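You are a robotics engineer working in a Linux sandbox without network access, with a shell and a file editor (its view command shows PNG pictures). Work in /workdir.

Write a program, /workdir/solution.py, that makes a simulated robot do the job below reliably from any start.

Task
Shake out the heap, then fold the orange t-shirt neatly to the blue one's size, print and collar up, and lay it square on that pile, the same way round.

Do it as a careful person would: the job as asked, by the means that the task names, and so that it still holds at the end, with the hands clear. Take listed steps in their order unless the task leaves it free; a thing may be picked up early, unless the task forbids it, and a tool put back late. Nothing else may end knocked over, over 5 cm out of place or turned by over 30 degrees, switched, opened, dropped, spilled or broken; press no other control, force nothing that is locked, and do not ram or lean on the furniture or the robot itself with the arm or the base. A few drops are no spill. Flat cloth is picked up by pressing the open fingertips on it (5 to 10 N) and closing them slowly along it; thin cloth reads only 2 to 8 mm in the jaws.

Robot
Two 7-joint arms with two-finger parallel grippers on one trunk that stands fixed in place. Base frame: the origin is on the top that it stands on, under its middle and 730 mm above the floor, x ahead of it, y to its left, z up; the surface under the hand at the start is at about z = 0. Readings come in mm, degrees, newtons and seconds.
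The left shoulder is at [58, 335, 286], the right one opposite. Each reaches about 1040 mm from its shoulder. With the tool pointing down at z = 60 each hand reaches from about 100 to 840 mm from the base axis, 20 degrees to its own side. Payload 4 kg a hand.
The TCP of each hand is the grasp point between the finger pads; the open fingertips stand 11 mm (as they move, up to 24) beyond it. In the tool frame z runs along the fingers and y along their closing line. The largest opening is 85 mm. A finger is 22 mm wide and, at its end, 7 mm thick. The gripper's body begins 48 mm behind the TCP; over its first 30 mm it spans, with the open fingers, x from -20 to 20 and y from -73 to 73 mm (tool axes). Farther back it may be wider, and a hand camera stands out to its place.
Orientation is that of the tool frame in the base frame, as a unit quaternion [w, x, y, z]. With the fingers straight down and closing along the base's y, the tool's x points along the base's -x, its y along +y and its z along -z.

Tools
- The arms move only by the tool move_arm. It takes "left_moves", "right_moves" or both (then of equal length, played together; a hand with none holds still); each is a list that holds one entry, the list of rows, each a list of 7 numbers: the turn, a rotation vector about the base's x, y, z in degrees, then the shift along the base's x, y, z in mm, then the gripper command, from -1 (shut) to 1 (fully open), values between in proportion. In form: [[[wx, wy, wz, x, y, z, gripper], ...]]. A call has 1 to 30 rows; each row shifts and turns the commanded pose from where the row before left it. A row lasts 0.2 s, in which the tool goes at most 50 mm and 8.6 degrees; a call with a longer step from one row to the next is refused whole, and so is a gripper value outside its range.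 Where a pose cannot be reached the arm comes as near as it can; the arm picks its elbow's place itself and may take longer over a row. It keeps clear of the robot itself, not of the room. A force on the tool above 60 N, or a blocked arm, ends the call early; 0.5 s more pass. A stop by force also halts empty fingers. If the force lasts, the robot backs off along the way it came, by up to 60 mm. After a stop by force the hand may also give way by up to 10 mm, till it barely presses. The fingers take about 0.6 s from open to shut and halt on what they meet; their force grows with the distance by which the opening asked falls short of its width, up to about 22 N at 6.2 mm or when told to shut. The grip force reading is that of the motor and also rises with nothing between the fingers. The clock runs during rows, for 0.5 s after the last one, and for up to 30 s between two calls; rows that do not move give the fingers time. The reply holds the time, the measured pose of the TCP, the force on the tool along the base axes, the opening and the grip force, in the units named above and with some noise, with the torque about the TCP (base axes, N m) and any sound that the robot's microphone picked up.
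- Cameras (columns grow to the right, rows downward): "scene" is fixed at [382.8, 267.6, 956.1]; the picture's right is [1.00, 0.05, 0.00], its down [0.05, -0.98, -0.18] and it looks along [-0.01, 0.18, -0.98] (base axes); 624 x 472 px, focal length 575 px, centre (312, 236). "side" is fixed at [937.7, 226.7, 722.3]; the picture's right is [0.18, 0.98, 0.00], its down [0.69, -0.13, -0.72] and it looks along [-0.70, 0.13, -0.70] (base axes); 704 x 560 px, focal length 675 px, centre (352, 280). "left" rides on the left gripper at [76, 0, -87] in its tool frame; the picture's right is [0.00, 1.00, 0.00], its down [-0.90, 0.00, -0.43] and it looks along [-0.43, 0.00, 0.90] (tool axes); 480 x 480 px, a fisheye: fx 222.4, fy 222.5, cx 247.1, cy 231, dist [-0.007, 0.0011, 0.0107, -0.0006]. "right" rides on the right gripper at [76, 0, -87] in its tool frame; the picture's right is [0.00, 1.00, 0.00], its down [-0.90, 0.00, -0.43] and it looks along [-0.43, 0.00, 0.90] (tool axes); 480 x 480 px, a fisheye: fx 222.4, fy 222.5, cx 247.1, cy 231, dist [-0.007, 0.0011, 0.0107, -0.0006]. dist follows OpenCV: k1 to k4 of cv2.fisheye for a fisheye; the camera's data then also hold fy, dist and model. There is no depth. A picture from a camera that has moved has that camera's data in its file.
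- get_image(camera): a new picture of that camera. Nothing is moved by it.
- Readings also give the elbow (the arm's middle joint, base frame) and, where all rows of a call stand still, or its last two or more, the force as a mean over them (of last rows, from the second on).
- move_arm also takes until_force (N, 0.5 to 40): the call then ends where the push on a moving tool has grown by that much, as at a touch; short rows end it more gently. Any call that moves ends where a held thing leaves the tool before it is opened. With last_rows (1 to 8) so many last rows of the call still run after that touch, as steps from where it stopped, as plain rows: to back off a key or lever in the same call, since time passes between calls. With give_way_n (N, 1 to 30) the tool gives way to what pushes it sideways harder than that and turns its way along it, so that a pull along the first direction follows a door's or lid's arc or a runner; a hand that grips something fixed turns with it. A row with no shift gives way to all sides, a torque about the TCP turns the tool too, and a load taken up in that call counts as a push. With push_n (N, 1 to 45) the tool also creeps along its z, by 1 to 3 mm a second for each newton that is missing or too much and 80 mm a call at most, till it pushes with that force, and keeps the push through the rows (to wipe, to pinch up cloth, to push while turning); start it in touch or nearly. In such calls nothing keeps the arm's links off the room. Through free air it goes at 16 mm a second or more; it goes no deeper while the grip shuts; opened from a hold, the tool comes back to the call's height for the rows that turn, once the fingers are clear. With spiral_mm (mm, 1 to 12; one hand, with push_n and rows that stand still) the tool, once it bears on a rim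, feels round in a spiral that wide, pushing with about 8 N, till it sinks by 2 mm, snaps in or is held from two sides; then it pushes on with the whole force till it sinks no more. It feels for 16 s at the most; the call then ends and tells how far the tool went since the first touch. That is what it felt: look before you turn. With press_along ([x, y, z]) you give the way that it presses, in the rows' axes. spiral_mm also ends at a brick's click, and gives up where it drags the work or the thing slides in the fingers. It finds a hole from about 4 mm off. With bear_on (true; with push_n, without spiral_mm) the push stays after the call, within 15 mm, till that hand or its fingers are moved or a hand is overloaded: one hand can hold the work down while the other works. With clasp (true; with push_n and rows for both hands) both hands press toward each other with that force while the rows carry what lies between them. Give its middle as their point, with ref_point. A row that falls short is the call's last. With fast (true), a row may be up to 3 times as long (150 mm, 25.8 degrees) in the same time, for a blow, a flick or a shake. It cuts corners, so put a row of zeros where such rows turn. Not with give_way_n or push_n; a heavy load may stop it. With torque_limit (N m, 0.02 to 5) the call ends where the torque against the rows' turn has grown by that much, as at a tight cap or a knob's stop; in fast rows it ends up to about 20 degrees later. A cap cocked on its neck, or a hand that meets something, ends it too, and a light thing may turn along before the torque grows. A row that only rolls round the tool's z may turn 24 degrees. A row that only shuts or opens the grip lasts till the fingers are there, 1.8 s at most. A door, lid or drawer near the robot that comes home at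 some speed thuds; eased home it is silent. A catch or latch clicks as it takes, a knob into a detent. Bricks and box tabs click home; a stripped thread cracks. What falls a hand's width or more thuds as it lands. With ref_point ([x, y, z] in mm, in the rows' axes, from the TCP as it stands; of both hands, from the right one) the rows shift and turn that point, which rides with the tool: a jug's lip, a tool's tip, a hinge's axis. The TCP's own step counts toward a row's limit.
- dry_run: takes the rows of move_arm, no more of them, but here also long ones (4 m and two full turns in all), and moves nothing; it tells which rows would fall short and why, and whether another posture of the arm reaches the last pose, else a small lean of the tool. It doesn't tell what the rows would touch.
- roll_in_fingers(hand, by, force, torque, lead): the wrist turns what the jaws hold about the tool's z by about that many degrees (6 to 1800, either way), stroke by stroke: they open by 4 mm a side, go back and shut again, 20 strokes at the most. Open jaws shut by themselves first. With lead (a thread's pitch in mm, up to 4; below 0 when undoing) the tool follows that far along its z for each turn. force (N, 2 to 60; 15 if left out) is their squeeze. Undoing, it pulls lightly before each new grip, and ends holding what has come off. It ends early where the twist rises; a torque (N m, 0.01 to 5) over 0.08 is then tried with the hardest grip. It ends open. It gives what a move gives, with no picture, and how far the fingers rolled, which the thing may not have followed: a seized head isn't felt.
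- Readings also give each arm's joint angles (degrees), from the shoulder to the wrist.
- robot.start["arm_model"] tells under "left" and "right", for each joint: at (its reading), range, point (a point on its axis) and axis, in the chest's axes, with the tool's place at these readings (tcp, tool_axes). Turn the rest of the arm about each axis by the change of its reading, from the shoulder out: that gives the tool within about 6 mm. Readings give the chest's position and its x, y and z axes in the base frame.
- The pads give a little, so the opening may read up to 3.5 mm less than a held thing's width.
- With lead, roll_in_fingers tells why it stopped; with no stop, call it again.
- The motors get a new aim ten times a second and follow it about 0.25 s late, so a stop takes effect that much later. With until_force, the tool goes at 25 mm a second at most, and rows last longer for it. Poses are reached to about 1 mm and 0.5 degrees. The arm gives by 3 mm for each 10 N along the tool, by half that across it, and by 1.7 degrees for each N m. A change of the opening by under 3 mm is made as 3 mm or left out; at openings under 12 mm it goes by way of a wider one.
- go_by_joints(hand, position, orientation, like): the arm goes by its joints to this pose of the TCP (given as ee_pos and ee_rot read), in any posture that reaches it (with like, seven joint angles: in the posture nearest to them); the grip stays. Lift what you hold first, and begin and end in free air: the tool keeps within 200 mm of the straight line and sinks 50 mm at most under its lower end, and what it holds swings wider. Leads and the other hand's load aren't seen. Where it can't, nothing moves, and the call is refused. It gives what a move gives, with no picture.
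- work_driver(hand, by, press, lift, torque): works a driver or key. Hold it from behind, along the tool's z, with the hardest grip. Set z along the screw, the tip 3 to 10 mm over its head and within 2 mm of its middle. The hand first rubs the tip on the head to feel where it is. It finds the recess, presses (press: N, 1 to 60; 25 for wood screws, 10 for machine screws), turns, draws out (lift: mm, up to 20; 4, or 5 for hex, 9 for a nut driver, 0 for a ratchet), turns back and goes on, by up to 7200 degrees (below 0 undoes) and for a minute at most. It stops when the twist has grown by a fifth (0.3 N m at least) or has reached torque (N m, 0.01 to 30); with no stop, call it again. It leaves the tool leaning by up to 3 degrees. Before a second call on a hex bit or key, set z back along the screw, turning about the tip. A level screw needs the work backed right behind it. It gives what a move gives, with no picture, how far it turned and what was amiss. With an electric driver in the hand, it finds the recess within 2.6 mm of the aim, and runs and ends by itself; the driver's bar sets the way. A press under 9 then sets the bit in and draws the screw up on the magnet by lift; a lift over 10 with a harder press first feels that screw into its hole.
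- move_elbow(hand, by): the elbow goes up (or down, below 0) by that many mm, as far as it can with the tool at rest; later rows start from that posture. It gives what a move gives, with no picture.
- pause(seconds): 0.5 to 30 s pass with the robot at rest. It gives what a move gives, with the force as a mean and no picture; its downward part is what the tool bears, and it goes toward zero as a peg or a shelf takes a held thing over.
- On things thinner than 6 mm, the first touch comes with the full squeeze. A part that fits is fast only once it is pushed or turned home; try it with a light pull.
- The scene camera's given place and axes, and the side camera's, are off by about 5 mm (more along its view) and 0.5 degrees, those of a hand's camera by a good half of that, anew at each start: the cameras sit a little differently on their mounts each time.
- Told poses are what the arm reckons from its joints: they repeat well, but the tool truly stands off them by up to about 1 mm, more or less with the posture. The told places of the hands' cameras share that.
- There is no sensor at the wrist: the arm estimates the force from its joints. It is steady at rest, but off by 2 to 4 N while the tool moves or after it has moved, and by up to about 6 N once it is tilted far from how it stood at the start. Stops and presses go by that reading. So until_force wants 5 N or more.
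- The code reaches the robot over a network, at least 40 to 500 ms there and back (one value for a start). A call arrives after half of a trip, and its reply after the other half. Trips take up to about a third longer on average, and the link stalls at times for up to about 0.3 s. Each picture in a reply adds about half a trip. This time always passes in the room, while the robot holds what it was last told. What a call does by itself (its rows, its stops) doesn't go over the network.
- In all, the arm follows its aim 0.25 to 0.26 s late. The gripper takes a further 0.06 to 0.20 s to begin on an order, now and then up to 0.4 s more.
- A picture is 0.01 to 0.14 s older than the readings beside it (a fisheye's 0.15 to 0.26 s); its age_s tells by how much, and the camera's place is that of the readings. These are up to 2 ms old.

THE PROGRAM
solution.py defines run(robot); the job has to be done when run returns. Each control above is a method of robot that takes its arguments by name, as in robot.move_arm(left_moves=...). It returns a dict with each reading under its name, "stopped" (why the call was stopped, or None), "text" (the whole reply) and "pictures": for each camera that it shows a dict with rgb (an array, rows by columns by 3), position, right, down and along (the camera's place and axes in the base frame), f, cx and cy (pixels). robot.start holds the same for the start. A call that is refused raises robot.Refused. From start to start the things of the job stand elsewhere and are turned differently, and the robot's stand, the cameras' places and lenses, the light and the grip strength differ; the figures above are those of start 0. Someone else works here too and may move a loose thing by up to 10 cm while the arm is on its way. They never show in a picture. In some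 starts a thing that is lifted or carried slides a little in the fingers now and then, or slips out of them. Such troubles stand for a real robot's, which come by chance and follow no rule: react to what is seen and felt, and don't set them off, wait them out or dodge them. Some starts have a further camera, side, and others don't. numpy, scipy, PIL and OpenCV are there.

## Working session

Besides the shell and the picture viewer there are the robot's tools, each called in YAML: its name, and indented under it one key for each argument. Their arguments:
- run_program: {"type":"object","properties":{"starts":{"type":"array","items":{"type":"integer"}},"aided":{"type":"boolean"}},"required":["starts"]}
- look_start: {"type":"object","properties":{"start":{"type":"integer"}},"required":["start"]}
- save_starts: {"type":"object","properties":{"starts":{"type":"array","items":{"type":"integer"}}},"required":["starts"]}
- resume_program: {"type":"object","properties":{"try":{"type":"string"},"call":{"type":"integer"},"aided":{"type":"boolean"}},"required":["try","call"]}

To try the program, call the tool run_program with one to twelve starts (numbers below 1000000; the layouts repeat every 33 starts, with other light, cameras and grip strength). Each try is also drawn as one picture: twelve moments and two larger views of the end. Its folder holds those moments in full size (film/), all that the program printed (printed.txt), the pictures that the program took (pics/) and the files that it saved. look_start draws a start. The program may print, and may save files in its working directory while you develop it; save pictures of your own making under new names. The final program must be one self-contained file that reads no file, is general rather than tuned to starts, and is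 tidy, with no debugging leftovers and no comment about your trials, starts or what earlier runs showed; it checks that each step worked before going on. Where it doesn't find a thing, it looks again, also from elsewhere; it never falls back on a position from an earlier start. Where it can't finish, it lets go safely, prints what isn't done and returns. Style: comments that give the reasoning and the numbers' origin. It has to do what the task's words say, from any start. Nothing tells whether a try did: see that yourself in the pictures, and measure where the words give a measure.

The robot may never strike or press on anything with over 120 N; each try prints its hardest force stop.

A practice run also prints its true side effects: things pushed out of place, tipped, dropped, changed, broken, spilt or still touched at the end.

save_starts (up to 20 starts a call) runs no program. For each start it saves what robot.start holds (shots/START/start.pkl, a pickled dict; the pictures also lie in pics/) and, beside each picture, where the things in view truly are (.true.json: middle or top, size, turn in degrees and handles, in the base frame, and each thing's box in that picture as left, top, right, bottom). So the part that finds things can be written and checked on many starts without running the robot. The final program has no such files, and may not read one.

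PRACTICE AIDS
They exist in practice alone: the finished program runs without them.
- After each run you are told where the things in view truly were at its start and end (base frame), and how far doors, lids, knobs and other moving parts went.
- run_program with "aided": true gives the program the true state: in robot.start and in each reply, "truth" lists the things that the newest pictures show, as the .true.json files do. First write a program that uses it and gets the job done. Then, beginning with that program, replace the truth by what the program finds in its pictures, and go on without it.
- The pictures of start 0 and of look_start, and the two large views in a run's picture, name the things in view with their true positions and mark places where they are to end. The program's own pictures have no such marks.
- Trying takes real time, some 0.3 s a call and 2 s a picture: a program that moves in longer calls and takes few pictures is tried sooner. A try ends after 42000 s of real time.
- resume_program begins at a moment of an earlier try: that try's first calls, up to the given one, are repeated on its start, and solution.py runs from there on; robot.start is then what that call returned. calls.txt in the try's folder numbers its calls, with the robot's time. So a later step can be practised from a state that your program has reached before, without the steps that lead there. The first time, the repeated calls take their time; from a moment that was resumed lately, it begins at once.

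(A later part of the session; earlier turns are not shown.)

```bash
cd /workdir; wc -l src/*.py; cat src/f_job.py
```

```text
  161 src/a_geometry.py
  211 src/b_vision.py
  374 src/c_arms.py
  209 src/d_scene.py
  213 src/e_tracks.py
  495 src/f_job.py
 1663 total
# ---------------------------------------------------------------- the job

# How far the shirt hangs under the fingertips when held by one tip, by both sleeves, by the hem.
HANG_BY_TIP, HANG_BY_SLEEVES, HANG_BY_HEM = 480.0, 305.0, SHIRT_LENGTH - BITE
SLEEVE_SPAN = 2 * (CUFF_TOP[0] - 5)
ONE_HANDED = 5.0
TIME_LIMIT = 1200.0


class Job:
    def __init__(self, robot):
        self.arms = Arms(robot)
        self.scene = Scene(robot, self.arms)
        self.shirt_at = MIDDLE
        self.pile = None
        # Where pinches have missed and where the collar has been laid; the same step there would end the same.
        self.missed = self.laid = np.empty((0, 2))

    # ------------------------------------------------------------ gripping and letting go

    def touch_down(self, plan):
        """Play a plan up to its touch; returns how much higher than planned each hand is."""
        arms, hands = self.arms, np.flatnonzero(pinching_hands(plan))
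        near, touch = plan[:, TOUCH].copy(), plan[:, TOUCH]
        near[hands, Z] += PILE_TOP + 6  # from here on slowly, in case the pile was pushed under the hand
        arms.must_follow(arms.approach(track(plan[:, HOVER], near)), (TRAVEL, TRAVEL, 30), fast=True)
        if max(map(arms.twisted, hands)) > 70:  # such an arm would run into its joints' ends later on
            arms.must_follow(plan[:, [HOVER]])
            for hand in hands:
                arms.settle(hand, altered(plan[hand, HOVER], z=200))
            arms.must_follow(track(plan[:, HOVER], near), 30)
        idle = [arms.read(hand, "ft_force")[Z] for hand in (0, 1)]
        for _ in range(2):  # the force is only estimated, so a first stop may be a false one
            if arms.follow(track(touch), 5, until_force=14) or (arms.aim - touch)[hands, Z].max() < 12:
                break
        for _ in range(5):
            # Each hand ends where its force says, whatever the cloth under it turned out to be.
            goal = arms.aim.copy()
            for hand in hands:
                force = arms.read(hand, "ft_force")[Z] - idle[hand]
                above = goal[hand, Z] - touch[hand, Z]
                goal[hand, Z] += -min(above, 8) if force < 3 and above > 2 else (force - PRESS) * GIVE
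            if np.abs(goal - arms.aim).max() < 1.3:
                break
            arms.must_follow(track(goal), 4)
        if (goal - touch)[hands, Z].max() > 16:
            raise Setback("the fingers came down on something else than the shirt")
        return (goal[:, Z] - touch[:, Z]).clip(-4, None)

    def pinch(self, plan):
        """Play a plan up to its shut jaws, and check that they hold cloth."""
        self.missed = np.vstack([self.missed, plan[pinching_hands(plan), TOUCH, XY]])
        higher = self.touch_down(plan)
        self.arms.must_follow(track(altered(plan[:, SHUT], z=plan[:, SHUT, Z] + higher)), 3.5)
        self.check_grip()
        self.missed = self.missed[:0]

    def check_grip(self):
        if not all(self.arms.holds(hand) for hand in (0, 1) if self.arms.aim[hand, WIDTH] == 0):
            raise Setback("the fingers hold no cloth")

    def carry(self, plan, stride=48, fast=False):
        self.arms.must_follow(plan, stride, fast)
        self.check_grip()

    def release(self, plan):
        """Play the three steps that follow the last hold in every track."""
        if not self.arms.follow(plan[:, -3:], (3, 10, 40)):
            self.let_go()

    def shake(self, way):
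        top = self.arms.aim
        low = top.copy()
        low[top[:, WIDTH] == 0, XYZ] += [*(30 * way), -100]
        self.carry(track(low, top, top, low, top, top), 110, fast=True)

    def stretch(self, span):
        """Draw the hands apart till the cloth is taut or they are that far apart."""
        arms = self.arms
        line = arms.aim[0, XY] - arms.aim[1, XY]
        apart = np.array([unit(line), -unit(line)])
        if span > length(line) + 6:
            if not arms.follow(track(altered(arms.aim, shift=apart * (span - length(line)) / 2)), 5, until_force=6):
                arms.follow(track(altered(arms.aim, shift=-apart * 6)))
            self.check_grip()

    def slide(self, plans, routes, cost=0.0):
        """Slide the shirt by the easiest of plans [hands, route]; returns where its route ends."""
        plan, (_, route) = self.arms.easiest(plans, cost)
        plan[:, CARRY:-1, Z] += self.touch_down(plan)[:, None]
        self.arms.must_follow(plan[:, CARRY:], [20] * (len(routes[route]) - 1) + [45])
        self.shirt_at = routes[route, -1, XY]
        return routes[route, -1]

    def let_go(self):
        """Put down whatever is held on the free table, open the jaws and raise the hands."""
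        arms = self.arms
        holding = [hand for hand in (0, 1) if arms.holds(hand) and arms.aim[hand, Z] > 150]
        with contextlib.suppress(NoRoom):
            if len(holding) == 1:
                arms.follow(self.trail_plan(holding[0])[0][:, 1:-3])
            elif holding:
                (spot, *_), _ = self.scene.sites(150 * toward(np.arange(0, 360, 45)), 1)
                over = altered(arms.aim, shift=spot - arms.aim[:, XY].mean(0))
                arms.follow(track(over, pose(over[:, XY], BOARD_TOP + 20, over[:, HEADING])))
        if holding:
            self.shirt_at = arms.aim[holding, XY].mean(0)
        with contextlib.suppress(NoRoom):
            free = altered(arms.aim, z=arms.aim[:, Z] + 12, width=JAWS)
            arms.follow(track(free, altered(free, z=np.maximum(free[:, Z], 160))), (3, 40))

    # ------------------------------------------------------------ shaking out

    def trail_plan(self, hand):
        """A plan that lays the cloth in one hand out in a line whose far end the other hand reaches."""
        def plans_at(ends, ways):
            heading = azimuth(hand, ends) + wrap(bearing(ways) + 90 - azimuth(hand, ends), 180)
            own = track(*lay_poses(self.arms.aim[hand], heading, ends, ways, HANG_BY_TIP, wipe=10))
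            # The far end comes to lie up to 50 mm to either side.
            tips = [placed((side, -HANG_BY_TIP - 10), ends, ways) for side in (-50, 50)]
            second = np.stack([both(hand, own[:, -4:-3], track(*pinch_poses(tip, ways))) for tip in tips])
            girth = 50 * right_of(ways)[:, None]
            cost = self.arms.rated(second)[1].clip(0, 40).mean(0) / 2 + 1 + ways[:, 1] * (1 if hand else -1)
            return (both(hand, own, PARKED[1 - hand])[None],
                    cost + self.scene.snagging(own[:, 1:3, XY] - girth, own[:, 1:3, XY] + girth))

        shape = covering([(0, 0), (70, -130), (80, -300), (50, -HANG_BY_TIP - 30),
                          (-50, -HANG_BY_TIP - 30), (-80, -300), (-70, -130)])
        return self.scene.best_site(shape, np.where(shape[:, 1] < -200, 20, 0), plans_at)

    def lift_off_pile(self, mask):
        """Take the shirt where both fingers stand on top of the pile, so that they don't push it."""
        middle = MAP_XY.reshape(-1, 2)[depth_inside(mask & self.scene.blue).argmax()]
        ways = toward(np.arange(0, 180, 30))
        self.pinch(self.arms.easiest(alone(track(*pinch_poses(middle - 12 * ways, ways, 1, ground=PILE_TOP + 3))))[0])
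        self.carry(track(altered(self.arms.aim, z=PARKED[:, Z])))
        self.let_go()

    def trail_out(self, tips, outward, cost=0.0):
        """Lift the cloth by one of its tips, shake it and trail it out.

        Returns the hand, which still holds, and the cloth's far tip with its outward direction.
        """
        cost = cost + self.scene.crowding((tips + 15 * outward)[:, None], 10)
        cost = cost + 6 * (length(tips[:, None] - self.missed) < 40).sum(-1)
        reach = np.array([length(tips - shoulder[XY]) / 1000 for shoulder in SHOULDERS])
        plan, (hand, _, _) = self.arms.easiest(alone(tip_tracks(tips, outward)), cost + SKEW_COSTS[:, None] + reach[:, None])
        self.pinch(plan)
        plan, way = self.trail_plan(hand)
        self.carry(plan[:, :2], 60, fast=True)
        self.shake(way)
        self.carry(plan[:, 2:-3])
        held = self.arms.aim[hand, XY]
        self.shirt_at = held - way * HANG_BY_TIP / 2
        views = self.scene.look(held - way * 0.8 * HANG_BY_TIP, [1 - hand])
        mask = agreed(views, "orange", CLOTH_EDGE, self.scene.table)
        if area(mask) < 80 ** 2:
            raise Setback("the shirt is not where it was trailed out")
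        tips, outward, _ = Cloth(views, mask, CLOTH_EDGE).tips()
        far = length(tips - held).argmax()
        return hand, tips[far], outward[far]

    def lay_out(self, plan, way, span):
        """Pinch, lift the cloth in both hands, stretch and shake it, and lay it down."""
        self.pinch(plan)
        line = unit(plan[0, HANGING, XY] - plan[1, HANGING, XY])
        apart = np.array([[line], [-line]]) / 2

        def as_held(steps):
            spans = [length(q[0, XY] - q[1, XY]) for q in (self.arms.aim, plan[:, HANGING])]
            return altered(steps, shift=apart * min(spans[0] - spans[1], 0))

        self.carry(np.concatenate([plan[:, [LIFTED]], as_held(plan[:, [HANGING]])], 1), 60, fast=True)
        self.stretch(span)
        self.shake(way)
        rest = as_held(plan[:, TOUCHDOWN:])
        self.shirt_at = rest[:, [0, -4], XY].mean((0, 1))
        self.carry(rest[:, :-3], (40, 36, 22))
        self.release(rest)

    def spread(self, pinches, cost):
        """Stretch the shirt between two far corners and lay it down; returns them and the way it was laid."""
        grips = pinches[self.arms.easiest(pinches, cost)[1]]

        def plans_at(ends, ways):
            lines = right_of(ways) * np.where(ways[:, :1] > 0, -1, 1)
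            plans = pair_plans(grips, ends, ways, lines, SLEEVE_SPAN, HANG_BY_SLEEVES, wipe=10)
            hems = ends - ways * (HANG_BY_SLEEVES + 10)
            second = both(0, *(track(*pinch_poses(hems + side * lines * HEM_CORNER[0], ways)) for side in (1, -1)))
            hanging = plans[:, :, HANGING:TOUCHDOWN + 1, XY]
            return plans[None], self.arms.rated(second)[1] + self.scene.snagging(hanging[:, 0], hanging[:, 1])

        top = SLEEVE_SPAN / 2
        shape = covering([(top, 0), (ARMPIT[0], -80), (HEM_CORNER[0], -HANG_BY_SLEEVES - 30),
                          (-HEM_CORNER[0], -HANG_BY_SLEEVES - 30), (-ARMPIT[0], -80), (-top, 0)])
        plan, way = self.scene.best_site(shape, np.where(shape[:, 1] < -200, 15, 0), plans_at)
        self.lay_out(plan, way, SLEEVE_SPAN + 40)
        return plan[:, LAID, XY], way

    def spread_heap(self, cloth):
        """Find two far corners of the cloth by trailing it out, and spread it by them."""
        tips, outward, bluntness = cloth.tips()
        hand, tip, outward = self.trail_out(tips, outward, 60 * bluntness - 50 * length(tips - cloth.centre) / length(tips - cloth.centre).max())
        # From a sleeve or a hem corner the far tip is 470 mm or more away.
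        if length(tip - self.arms.aim[hand, XY]) < 440:
            self.let_go()
            hand, tip, outward = self.trail_out(tip[None], outward[None])
        return self.spread(both(hand, self.arms.aim[hand], tip_tracks(tip, outward)), SKEW_COSTS)

    def spread_again(self, cloth, held, way):
        """Held by a sleeve and a hem corner, the shirt trails its other sleeve farthest.

        That sleeve lies nearer to the hem corner, so the farther of the two is the first sleeve.
        """
        tips, outward, _ = cloth.tips()
        trailing = (tips @ way).argmin()
        first = length(tips - held[length(held - tips[trailing]).argmax()]).argmin()
        one, other = (tip_tracks(tips[k], outward[k]) for k in sorted((trailing, first), key=lambda k: -tips[k, 1]))
        crossed = np.array([0, 1])[:, None, None]
        return self.spread(either_way(one[:, None], other), np.add.outer(SKEW_COSTS, SKEW_COSTS) + crossed)

    def least_strain(self, plans, extra=0.0):
        """The strain of the easiest of plans [choice, site] at each site."""
        return (self.arms.rated(plans[..., KEY_STEPS, :])[1] + self.cramped(plans) + extra).min(0)

    def side_strain(self, origins, axes, side):
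        hem, cuff = (flap_track(origins, axes, side, self.pile.size[0] / 2, point, point)
                     for point in ((HEM_CORNER[0] + 10, 10), CUFF_TOP))
        in_turn = np.maximum(self.least_strain(alone(hem)), self.least_strain(alone(cuff)))
        return np.minimum(self.least_strain(either_way(hem, cuff)), in_turn + ONE_HANDED)

    def folding_strain(self, origins, axes):
        """How awkward the three folds are for shirts that lie at these places.

        The stiffer the folds have made the shirt, the better it slides to where
        there is room; so the strain of the later ones counts less.
        """
        def eased(cost, scale):
            return scale * np.log1p(cost / scale)

        first, second = np.sort([self.side_strain(origins, axes, side) for side in (1, -1)], 0)
        width, packet_length = self.pile.size
        last = self.least_strain(cross_fold_plans(origins + axes * SHIRT_LENGTH, -axes, width / 2, packet_length))
        return eased(2 * first, 25) + eased(second, 3) + eased(last, 3)

    def lay_by_hem(self, cloth, corners, inward):
        """Take the hem by its corners and lay the shirt flat, print down, where it can be folded."""
        pinches = either_way(hem_track(*corners, inward), hem_track(*corners[::-1], inward))
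        if (self.arms.rated(pinches)[1] + self.cramped(pinches)).min() > MOST_STRAIN - 2:
            cloth.origin, cloth.axis = corners.mean(0), inward
            self.make_room(cloth, pinches)
            return None, None
        # The same face stays up if each hand keeps to its side of the shirt's axis.
        sides = np.sign((pinches[:, 0, SHUT, XY] - pinches[:, 1, SHUT, XY]) @ right_of(inward)) * (-1 if cloth.print_up else 1)
        span = 2 * (HEM_CORNER[0] - CORNER_INSET)

        def plans_at(origins, axes):
            plans = [pair_plans(grips, origins + axes * BITE, -axes, side * right_of(axes), span, HANG_BY_HEM, wipe)
                     for wipe in (WIPE, 15) for grips, side in zip(pinches, sides)]
            hanging = [placed([(side * CUFF_LOW[0], SHIRT_LENGTH + DRAG)], origins[:, None], axes[:, None]) for side in (1, -1)]
            cost = self.folding_strain(origins, axes) + self.scene.snagging(*hanging)
            cost = cost + excess(80 - length((origins + axes * SHIRT_LENGTH)[:, None] - self.laid), 0, 30).sum(-1)
            if not cloth.print_up:  # it may only be covered, and then the hem has to be taken once more
                ends = [placed((side * (HEM_CORNER[0] + 5), -15), origins, axes) for side in (1, -1)]
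                again = either_way(hem_track(*ends, axes), hem_track(*ends[::-1], axes))
                cost = cost + (self.arms.rated(again)[1].min(0) - 4).clip(0, 8)
            return np.array(plans), np.add.outer((0, 0, 5, 5), cost)

        shape = covering(SHIRT)
        margin = np.interp(np.abs(shape[:, 0]), (ARMPIT[0], CUFF_LOW[0], CUFF_TOP[0]), (20, -10, -50))
        plan, axis = self.scene.best_site(shape, margin, plans_at)
        self.laid = np.vstack([self.laid, plan[:, LAID, XY].mean(0) + axis * HANG_BY_HEM])
        self.lay_out(plan, -axis, length(plan[0, HANGING, XY] - plan[1, HANGING, XY]))
        return None, axis

    def shake_out(self):
        """Work on the shirt till it has been laid flat with its print down."""
        held = collar_way = None
        hem_lays = 0
        while self.arms.reading["time"] < TIME_LIMIT:
            cloth = self.scene.find_cloth(self.shirt_at)
            self.shirt_at = cloth.centre
            self.pile = self.scene.pile or self.pile or self.scene.find_pile()
            if cloth.flat() and not cloth.print_up and collar_way is not None:
                return cloth
            if area(cloth.mask & self.scene.blue) > 0.4 * area(cloth.mask):
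                if self.arms.reading["time"] > TIME_LIMIT - 300:
                    break  # no time to fold it anew, so it had better stay as it is
                self.lift_off_pile(cloth.mask)
                continue
            # The steps that the cloth offers, the most useful first. A tangle that three
            # layings by the hem have not undone sits in the hem itself.
            steps = [(self.lay_by_hem, cloth, *hem) for hem in cloth.hems()[:1] if hem_lays < 3 or cloth.flat() and hem_lays < 6]
            if held is not None and not steps:
                steps.append((self.spread_again, cloth, held, collar_way))
            for step, *arguments in steps + [(self.spread_heap, cloth)]:
                before = self.arms.reading
                try:
                    held, collar_way = step(*arguments)
                    hem_lays = hem_lays + (0.5 if collar_way is None else 1) if step == self.lay_by_hem else 0
                    break
                except NoRoom:
                    if self.arms.reading is not before or step == self.spread_heap:
                        raise
        raise Stuck("the shirt does not lie neatly folded on the pile, and the time is up")

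    # ------------------------------------------------------------ folding

    def cramped(self, plans):
        """A cost for plans that pinch at the table's very edge or against a thing on it."""
        return (self.scene.crowding(plans[..., [TOUCH], XY], 35) * pinching_hands(plans)).max(-1)

    def make_room(self, cloth, plans, cost=0.0):
        """Slide the shirt, as little as will do, to where the arms can play one of the plans."""
        middle = (0, SHIRT_LENGTH / 2)
        start = np.r_[placed(middle, cloth.origin, cloth.axis), bearing(cloth.axis)]
        shape = local(resampled(outline(cloth.mask), 25), start[XY], cloth.axis)

        def routes_to(origins, axes):
            moves = np.c_[origins - start[XY], wrap(bearing(axes) - start[2])]
            return start + moves[:, None] * np.linspace(0, 1, 5)[:, None]

        def effort(routes):
            return length((routes[:, -1] - start) / (40, 40, 12))

        def cost_at(origins, axes):
            routes = routes_to(origins, axes)
            moved = moved_plans(plans, start, routes[:, -1])
            ease = self.arms.rated(moved)[1] + self.cramped(moved)
            ease = (ease + 4 * np.maximum(ease - MOST_STRAIN / 2, 0) + cost).reshape(len(moved), -1).min(1)
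            blocked = excess(self.scene.least_room(shape, start) - self.scene.room_along(shape, routes), 0, 2)
            return ease + blocked + effort(routes)

        shifts = np.vstack([[0, 0], *(radius * toward(np.arange(0, 360, 45)) for radius in (50, 120, 220))])
        goals = np.empty((0, 5))
        for turns in ((0, -25, 25, -55, 55, -90, 90), (-130, 130, -170, 170)):
            origins, axes, crowding = self.scene.good_sites(shape, 15, cost_at, start[XY] + np.tile(shifts, (len(turns), 1)),
                                                            toward(start[2] + np.repeat(turns, len(shifts))))
            goals = np.vstack([goals, np.c_[origins, axes, cost_at(origins, axes) + crowding]])
            if goals[:, 4].min() < 2 * MOST_STRAIN:
                break
        origins, axes, costs = goals[:, :2], goals[:, 2:4], goals[:, 4]
        if costs.min() > 6 * MOST_STRAIN or effort(routes_to(origins, axes))[costs.argmin()] < 0.2:
            raise NoRoom("the table has no place for the next step")
        # Under one hand the cloth buckles much sooner, so two take it as much of the way as they can.
        shares = np.array([1, 0.7, 0.4])
        routes = np.concatenate([start + share * (routes_to(origins, axes) - start) for share in shares])
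        slides = np.concatenate([either_way(*(slide_track(routes, 3, (0, along)) for along in (-110, 110))),
                                 alone(slide_track(routes, 3))])
        left_to_one = np.maximum.outer((0, 0, 1, 1), 1 - shares) + np.outer((0, 0, 1, 1), 1 - shares)
        costs = costs + 3 * left_to_one[..., None] * effort(routes_to(origins, axes))
        goal = self.slide(slides, routes, (costs + 4 * (shares < 1)[:, None]).reshape(len(slides), -1))
        cloth.axis = toward(goal[2])
        cloth.origin = goal[XY] - placed(middle, 0, cloth.axis)

    def make_fold(self, cloth, plans, cost=0.0):
        """Make the easiest of the folds, or else make room for it; tells whether it was made."""
        if (self.arms.rated(plans)[1] + self.cramped(plans)).min() > MOST_STRAIN:
            self.make_room(cloth, plans, cost)
            return False
        plan, _ = self.arms.easiest(plans, cost + self.cramped(plans))
        self.pinch(plan)
        self.carry(plan[:, CARRY:-3], 24)
        self.release(plan)
        return True

    def fold_side(self, cloth, side, first):
        """Fold in whatever lies beyond the pile's width, and keep the cloth's patch, origin and axis up to date."""
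        crease = self.pile.size[0] / 2
        hem_home = None
        for _ in range(6):
            cells = local(MAP_XY[cloth.mask], cloth.origin, cloth.axis) * (side, 1)
            out, along = cells.T
            hem = (out > crease + 12) & (along < 100)
            # With the hem still out, a folded sleeve leaves the side lying aslant.
            sleeve = (out > crease + (50 if hem.any() else 25)) & (along > ARMPIT[1] - 20)
            points = []
            if sleeve.any():
                tip = along[sleeve & (out > out[sleeve].max() - 25)].mean()
                points.append(2 * [(np.percentile(out[np.abs(along - tip) < 10], 99.5), tip)])
            if hem.any():
                corner = along[hem][(out - along)[hem].argmax()] + CORNER_INSET
                point = (np.percentile(out[np.abs(along - corner) < 10], 99.5), corner)
                hem_home = hem_home or point
                points.append([point, hem_home])
            if not points:
                return
            insets = np.array([0, SLEEVE_INSET][:1 + sleeve.any()])
            main = np.array([flap_track(cloth.origin, cloth.axis, side, crease, *points[0], inset) for inset in insets])
            others = [flap_track(cloth.origin, cloth.axis, side, crease, *pair) for pair in points[1:]]
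            plans = np.concatenate([alone(main), *(either_way(main, other) for other in others)])
            self.make_fold(cloth, plans, np.add.outer(ONE_HANDED * (np.arange(len(plans)) < 2), insets / 6))
            _, cloth.mask = self.scene.find_orange(self.shirt_at, 2 * CLOTH_EDGE)
            unfolded = (np.abs(SHIRT_RIM[:, 0]) < crease - 15) | (ON_BODY & (SHIRT_RIM[:, 0] * side < 0) & first)
            cloth.origin, cloth.axis = matched(cloth.origin, cloth.axis, cKDTree(outline(cloth.mask)), unfolded)
        raise Setback("a side does not stay folded")

    def fold(self, cloth):
        """Fold the flat shirt to the pile's size, which brings the print up."""
        freer = min((1, -1), key=lambda side: self.side_strain(cloth.origin, cloth.axis, side))
        for side in (freer, -freer):
            self.fold_side(cloth, side, side == freer)
        for _ in range(7):
            strip = Box(cloth.mask, cloth.axis)
            cloth.origin, cloth.axis = strip.point(0, -0.5), strip.axis
            (shoulders, width), (hem, _) = strip.section(0.38), strip.section(-0.38)
            inward = unit(hem - shoulders)
            plans = cross_fold_plans(shoulders - inward * 0.12 * strip.size[1], inward, np.clip(width / 2, 80, 100), self.pile.size[1])
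            if self.make_fold(cloth, plans):
                self.shirt_at = strip.point(0, -0.25)
                return
            _, cloth.mask = self.scene.find_orange(self.shirt_at, 2 * CLOTH_EDGE)
        raise Setback("the arms have no room for the last fold")

    # ------------------------------------------------------------ stacking

    def find_packet(self, ground, tolerance):
        """The folded shirt, which has to be neat and within a tolerance of the pile's size."""
        z = ground + 3 * CLOTH_EDGE
        views, mask = self.scene.find_orange(self.shirt_at, z)
        packet = find_folded(views, "orange", z, mask)
        if not packet or packet.sticks_out > 15 or np.abs(packet.size - self.pile.size).max() > tolerance:
            raise Setback("the shirt is not folded neatly")
        return packet, views

    def slide_packet(self, packet):
        """Slide the packet to where both hands can take it, or as far toward that as one hand can."""
        shape, start = resampled(packet.shape(), 25), np.r_[packet.centre, bearing(packet.axis)]

        def cost_at(centres, axes):
            effort = length(np.c_[centres - packet.centre, angle_between(axes, packet.axis)] / (100, 100, 40))
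            return effort + 2 * self.least_strain(stack_plans(centres, axes, packet.size, self.pile, TOUCHDOWNS[0]))

        centres, axes, crowding = self.scene.good_sites(shape, 60, cost_at, *self.scene.sites(shape, 3, 60))
        routes, cost = self.scene.routes(shape, start, np.c_[centres, bearing(axes)], cost_at(centres, axes) + crowding)
        self.slide(alone(slide_track(routes, PACKET_LAYERS - 1)), routes, cost)

    def lay_on_pile(self, plan):
        self.pinch(plan)
        self.carry(plan[:, CARRY:-7], 30)
        # A brisk turn at the pile's far edge swings the fold outward just as it comes down.
        self.carry(plan[:, -7:-3], (45, 40, 20, 14))
        self.release(plan)
        self.shirt_at = self.pile.centre

    def misfit(self, packet):
        """How far the packet's corners lie from the pile's edges."""
        return np.abs(local(packet.corners(), self.pile.centre, self.pile.axis) - self.pile.shape()).max()

    def check_stack(self):
        """The task allows 25 mm, of which the cameras' error takes 3."""
        packet, views = self.find_packet(PILE_TOP, 25)
        # The pile may have been moved since it was last seen. The first 15 mm of it that stand out lie in shade.
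        bare = opened(agreed(views, "blue", PILE_TOP - 6, depth_inside(packet.mask) > -30), 12) & self.scene.table
        if self.misfit(packet) > 22 or (bare & (depth_inside(filled(packet.corners())) < -10)).any():
            raise Setback("the folded shirt does not lie square on the pile")
        # On a smooth top the print's middle is 140 to 160 mm from the collar's end.
        if (packet.point(0, 0.5) - packet.print_at) @ packet.axis < 135:
            raise Setback("the collar end is tucked under")

    def stack(self):
        for most_strain in np.linspace(9, 2 * MOST_STRAIN, 5):
            packet, _ = self.find_packet(0, 32)  # carrying it still evens out its size
            self.pile = self.scene.find_pile()
            plans = np.array([stack_plans(packet.centre, packet.axis, packet.size, self.pile, touchdown)
                              for touchdown in TOUCHDOWNS])
            with contextlib.suppress(NoRoom):
                plan, _ = self.arms.easiest(plans, TOUCHDOWNS.max(1, keepdims=True) / 12 + STACK_LEANS[:, 2] / 8,
                                            max(most_strain, MOST_STRAIN))
                if strain(plan[:, :CARRY], self.arms.obstacles) + self.cramped(plan) < most_strain:
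                    break
            self.slide_packet(packet)
        else:
            raise Setback("the hands have no room to take the folded shirt")
        self.lay_on_pile(plan)
        self.check_stack()

    def finish(self):
        self.shirt_at = self.scene.survey()
        while True:
            try:
                self.fold(self.shake_out())
                return self.stack()
            except Setback as setback:
                print(f"Starting over: {setback}.")
                self.let_go()


def run(robot):
    job = Job(robot)
    try:
        job.finish()
    except (Stuck, Setback) as reason:
        job.let_go()
        print(f"Not done: {reason}.")
```

```bash
cd /workdir; cat src/a_geometry.py src/e_tracks.py
```

```text
"""Shake out a t-shirt, fold it to the size of the folded ones and lay it on their pile.

The shirt is only ever gripped while it lies on the table, and each step is
chosen from what the two hand cameras see there:

  heap             lift it by a tip, shake it and trail it out: its far end is a corner
  two far corners  stretch it between the hands, shake it, lay it down: the hem lies open
  hem              take both its corners and lay the shirt flat, print down
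  flat shirt       fold both sides in, then the collar end over the hem, which turns the print up
  packet           take it by its open end, with both hands, and lay it on the pile

Where a check fails, the hands let go and the job goes on from what is then seen.

Lengths are in mm, angles in degrees and forces in N, all in the base frame.
"""
import contextlib
import itertools

import cv2
import numpy as np
from scipy import ndimage
from scipy.spatial import cKDTree
from scipy.spatial.transform import Rotation
from scipy.stats import siegelslopes

HANDS = ("left", "right")


class Setback(Exception):
    """A step did not work; the hands let go and the job goes on from what is seen."""


class NoRoom(Setback):
    """The arms have no safe way to make a step; nothing has moved."""


class Stuck(Exception):
    """The job cannot be finished."""


# ---------------------------------------------------------------- plane geometry

def length(v):
    return np.linalg.norm(v, axis=-1)


def unit(v):
    return v / (length(v)[..., None] + 1e-9)


def dot(a, b):
    return np.sum(a * b, axis=-1)


def bearing(v):
    return np.degrees(np.arctan2(v[..., 1], v[..., 0]))


def toward(angle):
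    return np.stack([np.cos(np.radians(angle)), np.sin(np.radians(angle))], -1)


def right_of(v):
    return np.stack([v[..., 1], -v[..., 0]], -1)


def wrap(angle, period=360):
    return (angle + period / 2) % period - period / 2


def placed(points, origin, axis):
    """Points given as (across, along) in a frame at origin whose 'along' is axis."""
    points = np.asarray(points, float)
    return origin + points[..., :1] * right_of(axis) + points[..., 1:] * axis


def local(points, origin, axis):
    """The inverse of placed()."""
    return np.stack([dot(points - origin, right_of(axis)), dot(points - origin, axis)], -1)


def resampled(polygon, step):
    """Evenly spaced points along a closed polygon."""
    ring = np.vstack([polygon, polygon[:1]]).astype(float)
    way = np.r_[0, np.cumsum(length(np.diff(ring, axis=0)))]
    at = np.arange(0, way[-1], step)
    return np.column_stack([np.interp(at, way, ring[:, k]) for k in (0, 1)])


def covering(polygon, step=50):
    """Points on and in a polygon."""
    polygon = np.asarray(polygon, np.float32)
    grid = itertools.product(*(np.arange(low, high, step, dtype=float) for low, high in zip(polygon.min(0), polygon.max(0))))
    return np.vstack([polygon, resampled(polygon, step), *(p for p in grid if cv2.pointPolygonTest(polygon, p, False) > 0)])


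def excess(value, limit, scale):
    """A cost that is zero up to the limit and 1 at one scale beyond it."""
    return (np.maximum(value - limit, 0) / scale) ** 2


# ---------------------------------------------------------------- maps of the table

# Maps cover what the arms reach, in cells of about one hand camera pixel.
CELL = 2.0
MAP_CORNER = np.array([-200.0, -950.0])
MAP_XY = MAP_CORNER + CELL * np.stack(np.meshgrid(np.arange(620), np.arange(950)), -1)


def lookup(grid, points):
    cells = np.rint((points - MAP_CORNER) / CELL).astype(int)
    return grid[cells[..., 1].clip(0, grid.shape[0] - 1), cells[..., 0].clip(0, grid.shape[1] - 1)]


def filled(polygon):
    mask = np.zeros(MAP_XY.shape[:2], np.uint8)
    cv2.fillPoly(mask, [np.rint((polygon - MAP_CORNER) / CELL).astype(np.int32)], 1)
    return mask > 0


def depth_inside(mask):
    """Distance from the mask's border, negative outside it."""
    inner, outer = (cv2.distanceTransform(m.astype(np.uint8), cv2.DIST_L2, 5) for m in (mask, ~mask))
    return CELL * np.clip(np.where(mask, inner - 0.5, 0.5 - outer), -1000, 1000)


def disc(diameter):
    cells = int(diameter / CELL) | 1
    return cv2.getStructuringElement(cv2.MORPH_ELLIPSE, (cells, cells))


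def opened(mask, diameter):
    return cv2.morphologyEx(mask.astype(np.uint8), cv2.MORPH_OPEN, disc(diameter)) > 0


def closed(mask, diameter):
    return cv2.morphologyEx(mask.astype(np.uint8), cv2.MORPH_CLOSE, disc(diameter)) > 0


def area(mask):
    return mask.sum() * CELL ** 2


def main_patch(mask, within):
    """The connected patch that covers most of 'within', with its holes filled."""
    labels, _ = ndimage.label(mask)
    counts = np.bincount(labels[within & mask], minlength=1)
    if not counts.any():
        return np.zeros_like(mask)
    return ndimage.binary_fill_holes(labels == counts.argmax())


def outline(mask):
    rings, _ = cv2.findContours(mask.astype(np.uint8), cv2.RETR_EXTERNAL, cv2.CHAIN_APPROX_NONE)
    return MAP_CORNER + CELL * max(rings, key=cv2.contourArea)[:, 0]


def hull(points):
    return cv2.convexHull(points.astype(np.float32))[:, 0].astype(float)


# ---------------------------------------------------------------- the hands' tracks

# A pinch sets one finger this far inside the cloth's edge and the other just outside it.
BITE = 34.0
LAYER = 1.3  # one layer of the cloth under a fingertip
GIVE = 0.3  # the arm yields this many mm for each N along the tool
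PRESS = 7.0
TOE = 1.5


def pinch_poses(edge, inward, layers=2, bite=BITE, splay=UPRIGHT, ground=0.0):
    """Above an edge, on it, and shut on it.

    The hand moves inward as the jaws close, so the inner finger stands still and
    the outer one gathers the edge: the rest of the cloth stays where it lies.
    """
    width = 5 * round(bite / 5) + 10
    z = ground + layers * LAYER - PRESS * GIVE + corner_drop(splay)
    # Lean so that the outer finger, which has no cloth under it, comes near the table too.
    step = max(layers * LAYER - TOE, 0)
    lean = splay + inward * np.degrees(step / width)
    heading = bearing(inward) + 90
    middle = edge + inward * (bite - width / 2)
    return [pose(middle, ground + 120, heading, lean, width), pose(middle, z - step / 2 - shortening(width), heading, lean, width),
            pose(middle + inward * (width / 2 - 2), z - step / 2 + 0.3, heading, lean)]


# A tip can be pinched from somewhat aside too, where the arm has no room for more.
SKEWS = np.array([0, -30, 30, -60, 60, -90, 90])
SKEW_COSTS = np.abs(SKEWS / 25)


def tip_tracks(tips, outward):
    return np.array([track(*pinch_poses(tips - outward * abs(skew) / 5, -toward(bearing(outward) + skew), 3)) for skew in SKEWS])


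def lay_poses(grip, heading, end, way, hang, wipe):
    """From a grip up till the cloth hangs free, then down a slope that trails it out behind the hand.

    The slope is flatter than 45 degrees, so the cloth is dragged a little, which
    turns its lowest edge backward and pulls it straight.
    """
    return [altered(grip, z=min(0.75 * hang, 330)),
            pose(end - way * hang, min(hang + 110, 540), heading),
            pose(end - way * (hang + DRAG), hang + 20, heading),
            pose(end - way * 70, 75, heading),
            *release_poses(end, way, 20, heading, wipe=wipe)]


DRAG = 60
LIFTED, HANGING, TOUCHDOWN, LAID = CARRY, CARRY + 1, CARRY + 2, CARRY + 4
WIPE = 40
# How wide the jaws open to let go. The loop gathered from a stack of layers
# springs apart and stays wedged between them unless they open wide.
NARROW, WIDE = 35, 65


def release_poses(end, way, z, heading, lean=UPRIGHT, width=NARROW, wipe=WIPE):
    """Down, open while going on, and away.

    The rear finger stays nearly in place as the jaws open; going on, it wipes
    the pinched edge over, so that it falls flat.
    """
    return [pose(end, z, heading, lean), pose(end + way * (width / 2 - 7.5), z - 3, heading, lean, width),
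            pose(end + way * wipe, z - 6, heading, lean, width),
            pose(end + way * 1.3 * wipe, z + 90, heading, lean, max(width, JAWS))]


def pair_plans(grips, ends, ways, lines, span, hang, wipe=WIPE):
    """Plans that take cloth with both hands and lay it along ways, the left hand at +line, the right at -line."""
    before = wrap(bearing(grips[0, SHUT, XY] - grips[1, SHUT, XY]) - 90)
    turn = wrap(bearing(lines) - 90) - before  # the way round in which the arms don't cross
    return np.stack([track(*grip, *lay_poses(grip[SHUT], grip[SHUT, HEADING] + turn, ends + side * lines * span / 2,
                                             ways, hang, wipe)) for grip, side in zip(grips, (1, -1))], -3)


CORNER_INSET = 15.0  # half a finger's width and the cameras' error


def hem_track(corner, other, inward):
    """The jaws have to close along the shirt; pinched aslant, the hem stays rolled up."""
    return track(*pinch_poses(corner + unit(other - corner) * CORNER_INSET, inward))


KEY_STEPS = [HOVER, TOUCH, SHUT, -2, -1]  # enough of a fold to judge it by
ROUNDING = 10.0  # cloth that a fold's round bend takes up beyond a sharp crease


def fold_track(edge, inward, travel, layers, z, arch, bite=BITE, splay=UPRIGHT, aside=0.0, **release):
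    """Take an edge and lay it down 'travel' farther in, on an arc that rises 'arch' above the straight way."""
    grip = pinch_poses(edge, inward, layers, bite, splay)
    heading = grip[SHUT][..., HEADING]
    reach = max(travel / 2 - bite, 5)
    arc = [pose(placed((aside * a / np.pi, travel / 2 - reach * np.cos(a)), edge, inward),
                z * a / np.pi + arch * np.sin(a), heading, splay) for a in np.radians([45, 90, 135])]
    # Hands that draw the cloth apart on their way go on doing so as they let go.
    end, way = placed((aside, travel / 2 + reach), edge, inward), placed((aside / 40, 1), 0, inward)
    return track(*grip, *arc, *release_poses(end, way, z, heading, splay, **release))


SIDE_WIDTH = NARROW
def flap_track(origin, axis, side, half_width, point, home, inset=0.0):
    """Fold a point (out, along) of a side's edge to the mirror image of its home, where it first lay.

    The hem end is made narrower, so that the collar end covers it after the last fold.
    """
    at_hem = point[1] < ARMPIT[1] / 2
    crease = half_width - (10 if at_hem else 4)
    move = np.subtract((2 * crease + ROUNDING - home[0], home[1]), point)
    inward = placed(unit(move) * (side, 1), 0, axis)
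    travel = length(move) - 2 * inset
    # The arc is too flat to drag the rest along. A wipe would push the sleeve's long flap out of square.
    return fold_track(placed(np.multiply(point, (side, 1)), origin, axis) + inset * inward, inward, travel, 2,
                      22 if at_hem else 28, 0.55 * max(travel / 2 - BITE, 5) + 20, width=SIDE_WIDTH,
                      wipe=WIPE if at_hem else SIDE_WIDTH / 2 - 7.5)


# Where a thing is in the way at a sleeve's tip, the sleeve is pinched this much farther in.
SLEEVE_INSET = 25.0

# The collar's ends stand out, so the shoulders beside them are taken with a deeper bite.
SHOULDER_BITE = 45.0
# Hands that work side by side lean apart by this much, and may both lean one way besides.
SPLAY = 14.0
COMMON_LEANS = (0, -SPLAY, SPLAY)


ARC, ARC_EXTRA, FOLD_WIDTH = 95.0, -3.0, 60
def cross_fold_plans(collar, inward, half_width, packet_length):
    """Both hands fold the strip's collar end over its hem end. They take it where the sides lie on it.

    The strip is stiff: on an arc much lower than half the packet's length it pushes the hem half along.
    """
    # The collar's tips end the strip, 8 mm beyond the shoulders. The hands part by 12 mm to keep the top smooth.
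    return np.concatenate([
        either_way(*(fold_track(placed((side * (half_width - 20), 8), collar, inward), inward, 2 * (packet_length + ARC_EXTRA), 4, 36, ARC,
                                SHOULDER_BITE, right_of(inward) * (lean - side * SPLAY), 6 * side, width=FOLD_WIDTH, wipe=WIPE + 5)
                     for side in (1, -1)))
        for lean in COMMON_LEANS])


PACKET_LAYERS = 8
# The packet is held this far from its fold, which is 30 mm inside the edge of its shorter hem half.
HOLD = 147.0
# Where the two hands are, from the pile's far edge, when the hanging packet starts down. Beyond the edge
# is best, for then the packet is drawn straight; but one hand may not reach that far.
TOUCHDOWNS = np.array([(-45, -45), (-45, -20), (-35, 0), (-25, 20), (-10, 35), (5, 50), (20, 65)])
TOUCHDOWNS = np.vstack([TOUCHDOWNS, TOUCHDOWNS[1:, ::-1]])
# The hands' lean aside at the packet and at the pile, and forward where the pile lies close to an arm's column.
STACK_LEANS = np.array(list(itertools.product(COMMON_LEANS, COMMON_LEANS, (0, 30))))
LAY_BACK = 25.0  # the hands lean back by this much as the packet comes down, to reach beyond the pile
LAY_HEIGHT = PILE_TOP + 26  # of the fingertips as they let go: the packet's loose thickness
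STRETCH = 6.0  # each hand draws the packet this much outward, so that it doesn't sag between them
LAY_WIPE = 50.0


def stack_plans(centres, axes, size, pile, touchdown):
    """Both hands lift the packet by its open end and lay it on the pile, fold first.

    Shoulders and hem are held together, so no fold can open.
    """
    half_span, bite = min(size[0], pile.size[0]) / 2 - 23, np.clip(size[1] - 10 - HOLD, 50, 75)
    lines, across = right_of(axes), right_of(pile.axis)  # toward the left hand
    before = wrap(bearing(lines) - 90) + 90
    turn = wrap(bearing(across) - 90) + 90 - before  # the way round in which the arms don't cross
    folds = centres - axes * size[1] / 2
    goal = pile.centre - pile.axis * (size[1] / 2 - 5)  # hanging makes the packet 10 mm longer
    hang = PILE_TOP + HOLD + 12  # the round fold stretches as it hangs
    taut = half_span + STRETCH
    narrowed = np.sqrt(taut ** 2 - np.ptp(touchdown) ** 2 / 4)

    def hand_track(hand, first_lean, last_lean, forward):
        side, start = (1, -1)[hand], touchdown[hand]
        grip = pinch_poses(folds + axes * (HOLD + bite) + side * half_span * lines, -axes, PACKET_LAYERS, bite,
                           lines * (first_lean - side * SPLAY))
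        carried = []
        for share in np.linspace(0, 1, 4):
            line, heading = toward(before + share * turn), grip[SHUT][..., HEADING] + share * turn
            middle = (1 - share) * (folds + 50 * axes) + share * (goal + (touchdown.mean() + 90) * pile.axis)
            lean = line * ((1 - share) * first_lean + share * last_lean - side * SPLAY) + share * (forward - LAY_BACK) * pile.axis
            carried.append(pose(middle + side * (half_span + share * STRETCH) * line, hang + 30, heading, lean))
        slope = [(narrowed, start, hang + 20), (narrowed, max(start + 5, 10), hang - 26), (taut, HOLD - 25, LAY_HEIGHT + 16)]
        carried += [pose(placed((side * s, t), goal, pile.axis), z, heading, lean) for s, t, z in slope]
        end = within_reach(hand, pose(placed((side * taut, HOLD), goal, pile.axis), LAY_HEIGHT, heading, lean + LAY_BACK * pile.axis))
        # In a leant hand one of the opening fingers sinks; the front one may, once it is past the pile.
        sinks = WIDE / 2 * finger_axis(end)[..., XY] @ pile.axis
        shift, wipe = (15, 15) if forward else (WIDE / 2 - 5, LAY_WIPE)  # next to a column there is no room to wipe
        wipe = wipe * placed((side / 10, 1), 0, pile.axis)
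        return track(*grip, *carried, end, altered(end, LAY_HEIGHT + np.abs(sinks), WIDE, shift * pile.axis),
                     altered(end, LAY_HEIGHT + np.maximum(sinks, 0), WIDE, wipe),
                     altered(end, LAY_HEIGHT + 50, WIDE, wipe - 0.7 * forward * pile.axis))

    return np.array([both(0, hand_track(0, *leans), hand_track(1, *leans)) for leans in STACK_LEANS])


def slide_track(routes, layers, at=(0, 0)):
    """Press with wide open jaws on a point of the cloth and slide that along routes [..., step, (x, y, bearing)]."""
    steps = pose(placed(at, routes[..., XY], toward(routes[..., 2])),
                 layers * LAYER - PRESS * GIVE - shortening(85), routes[..., 2], width=85)
    first, last = steps[..., :1, :], steps[..., -1:, :]
    return np.concatenate([altered(first, z=120), first, steps, altered(last, z=120)], -2)


def moved_plans(plans, start, goals):
    """Plans [goal, ...] for cloth that has been slid from start to goals, each (x, y, bearing)."""
    goals = goals.reshape((-1,) + (1,) * (plans.ndim - 1) + (3,))
    old, new = toward(start[2]), toward(goals[..., 2])
    moved = pose(placed(local(plans[..., XY], start[XY], old), goals[..., XY], new), plans[..., Z],
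                 plans[..., HEADING] + goals[..., 2] - start[2], placed(local(plans[..., LEAN], 0, old), 0, new),
                 plans[..., WIDTH])
    return np.where(pinching_hands(plans)[..., None, None], moved, plans)
```

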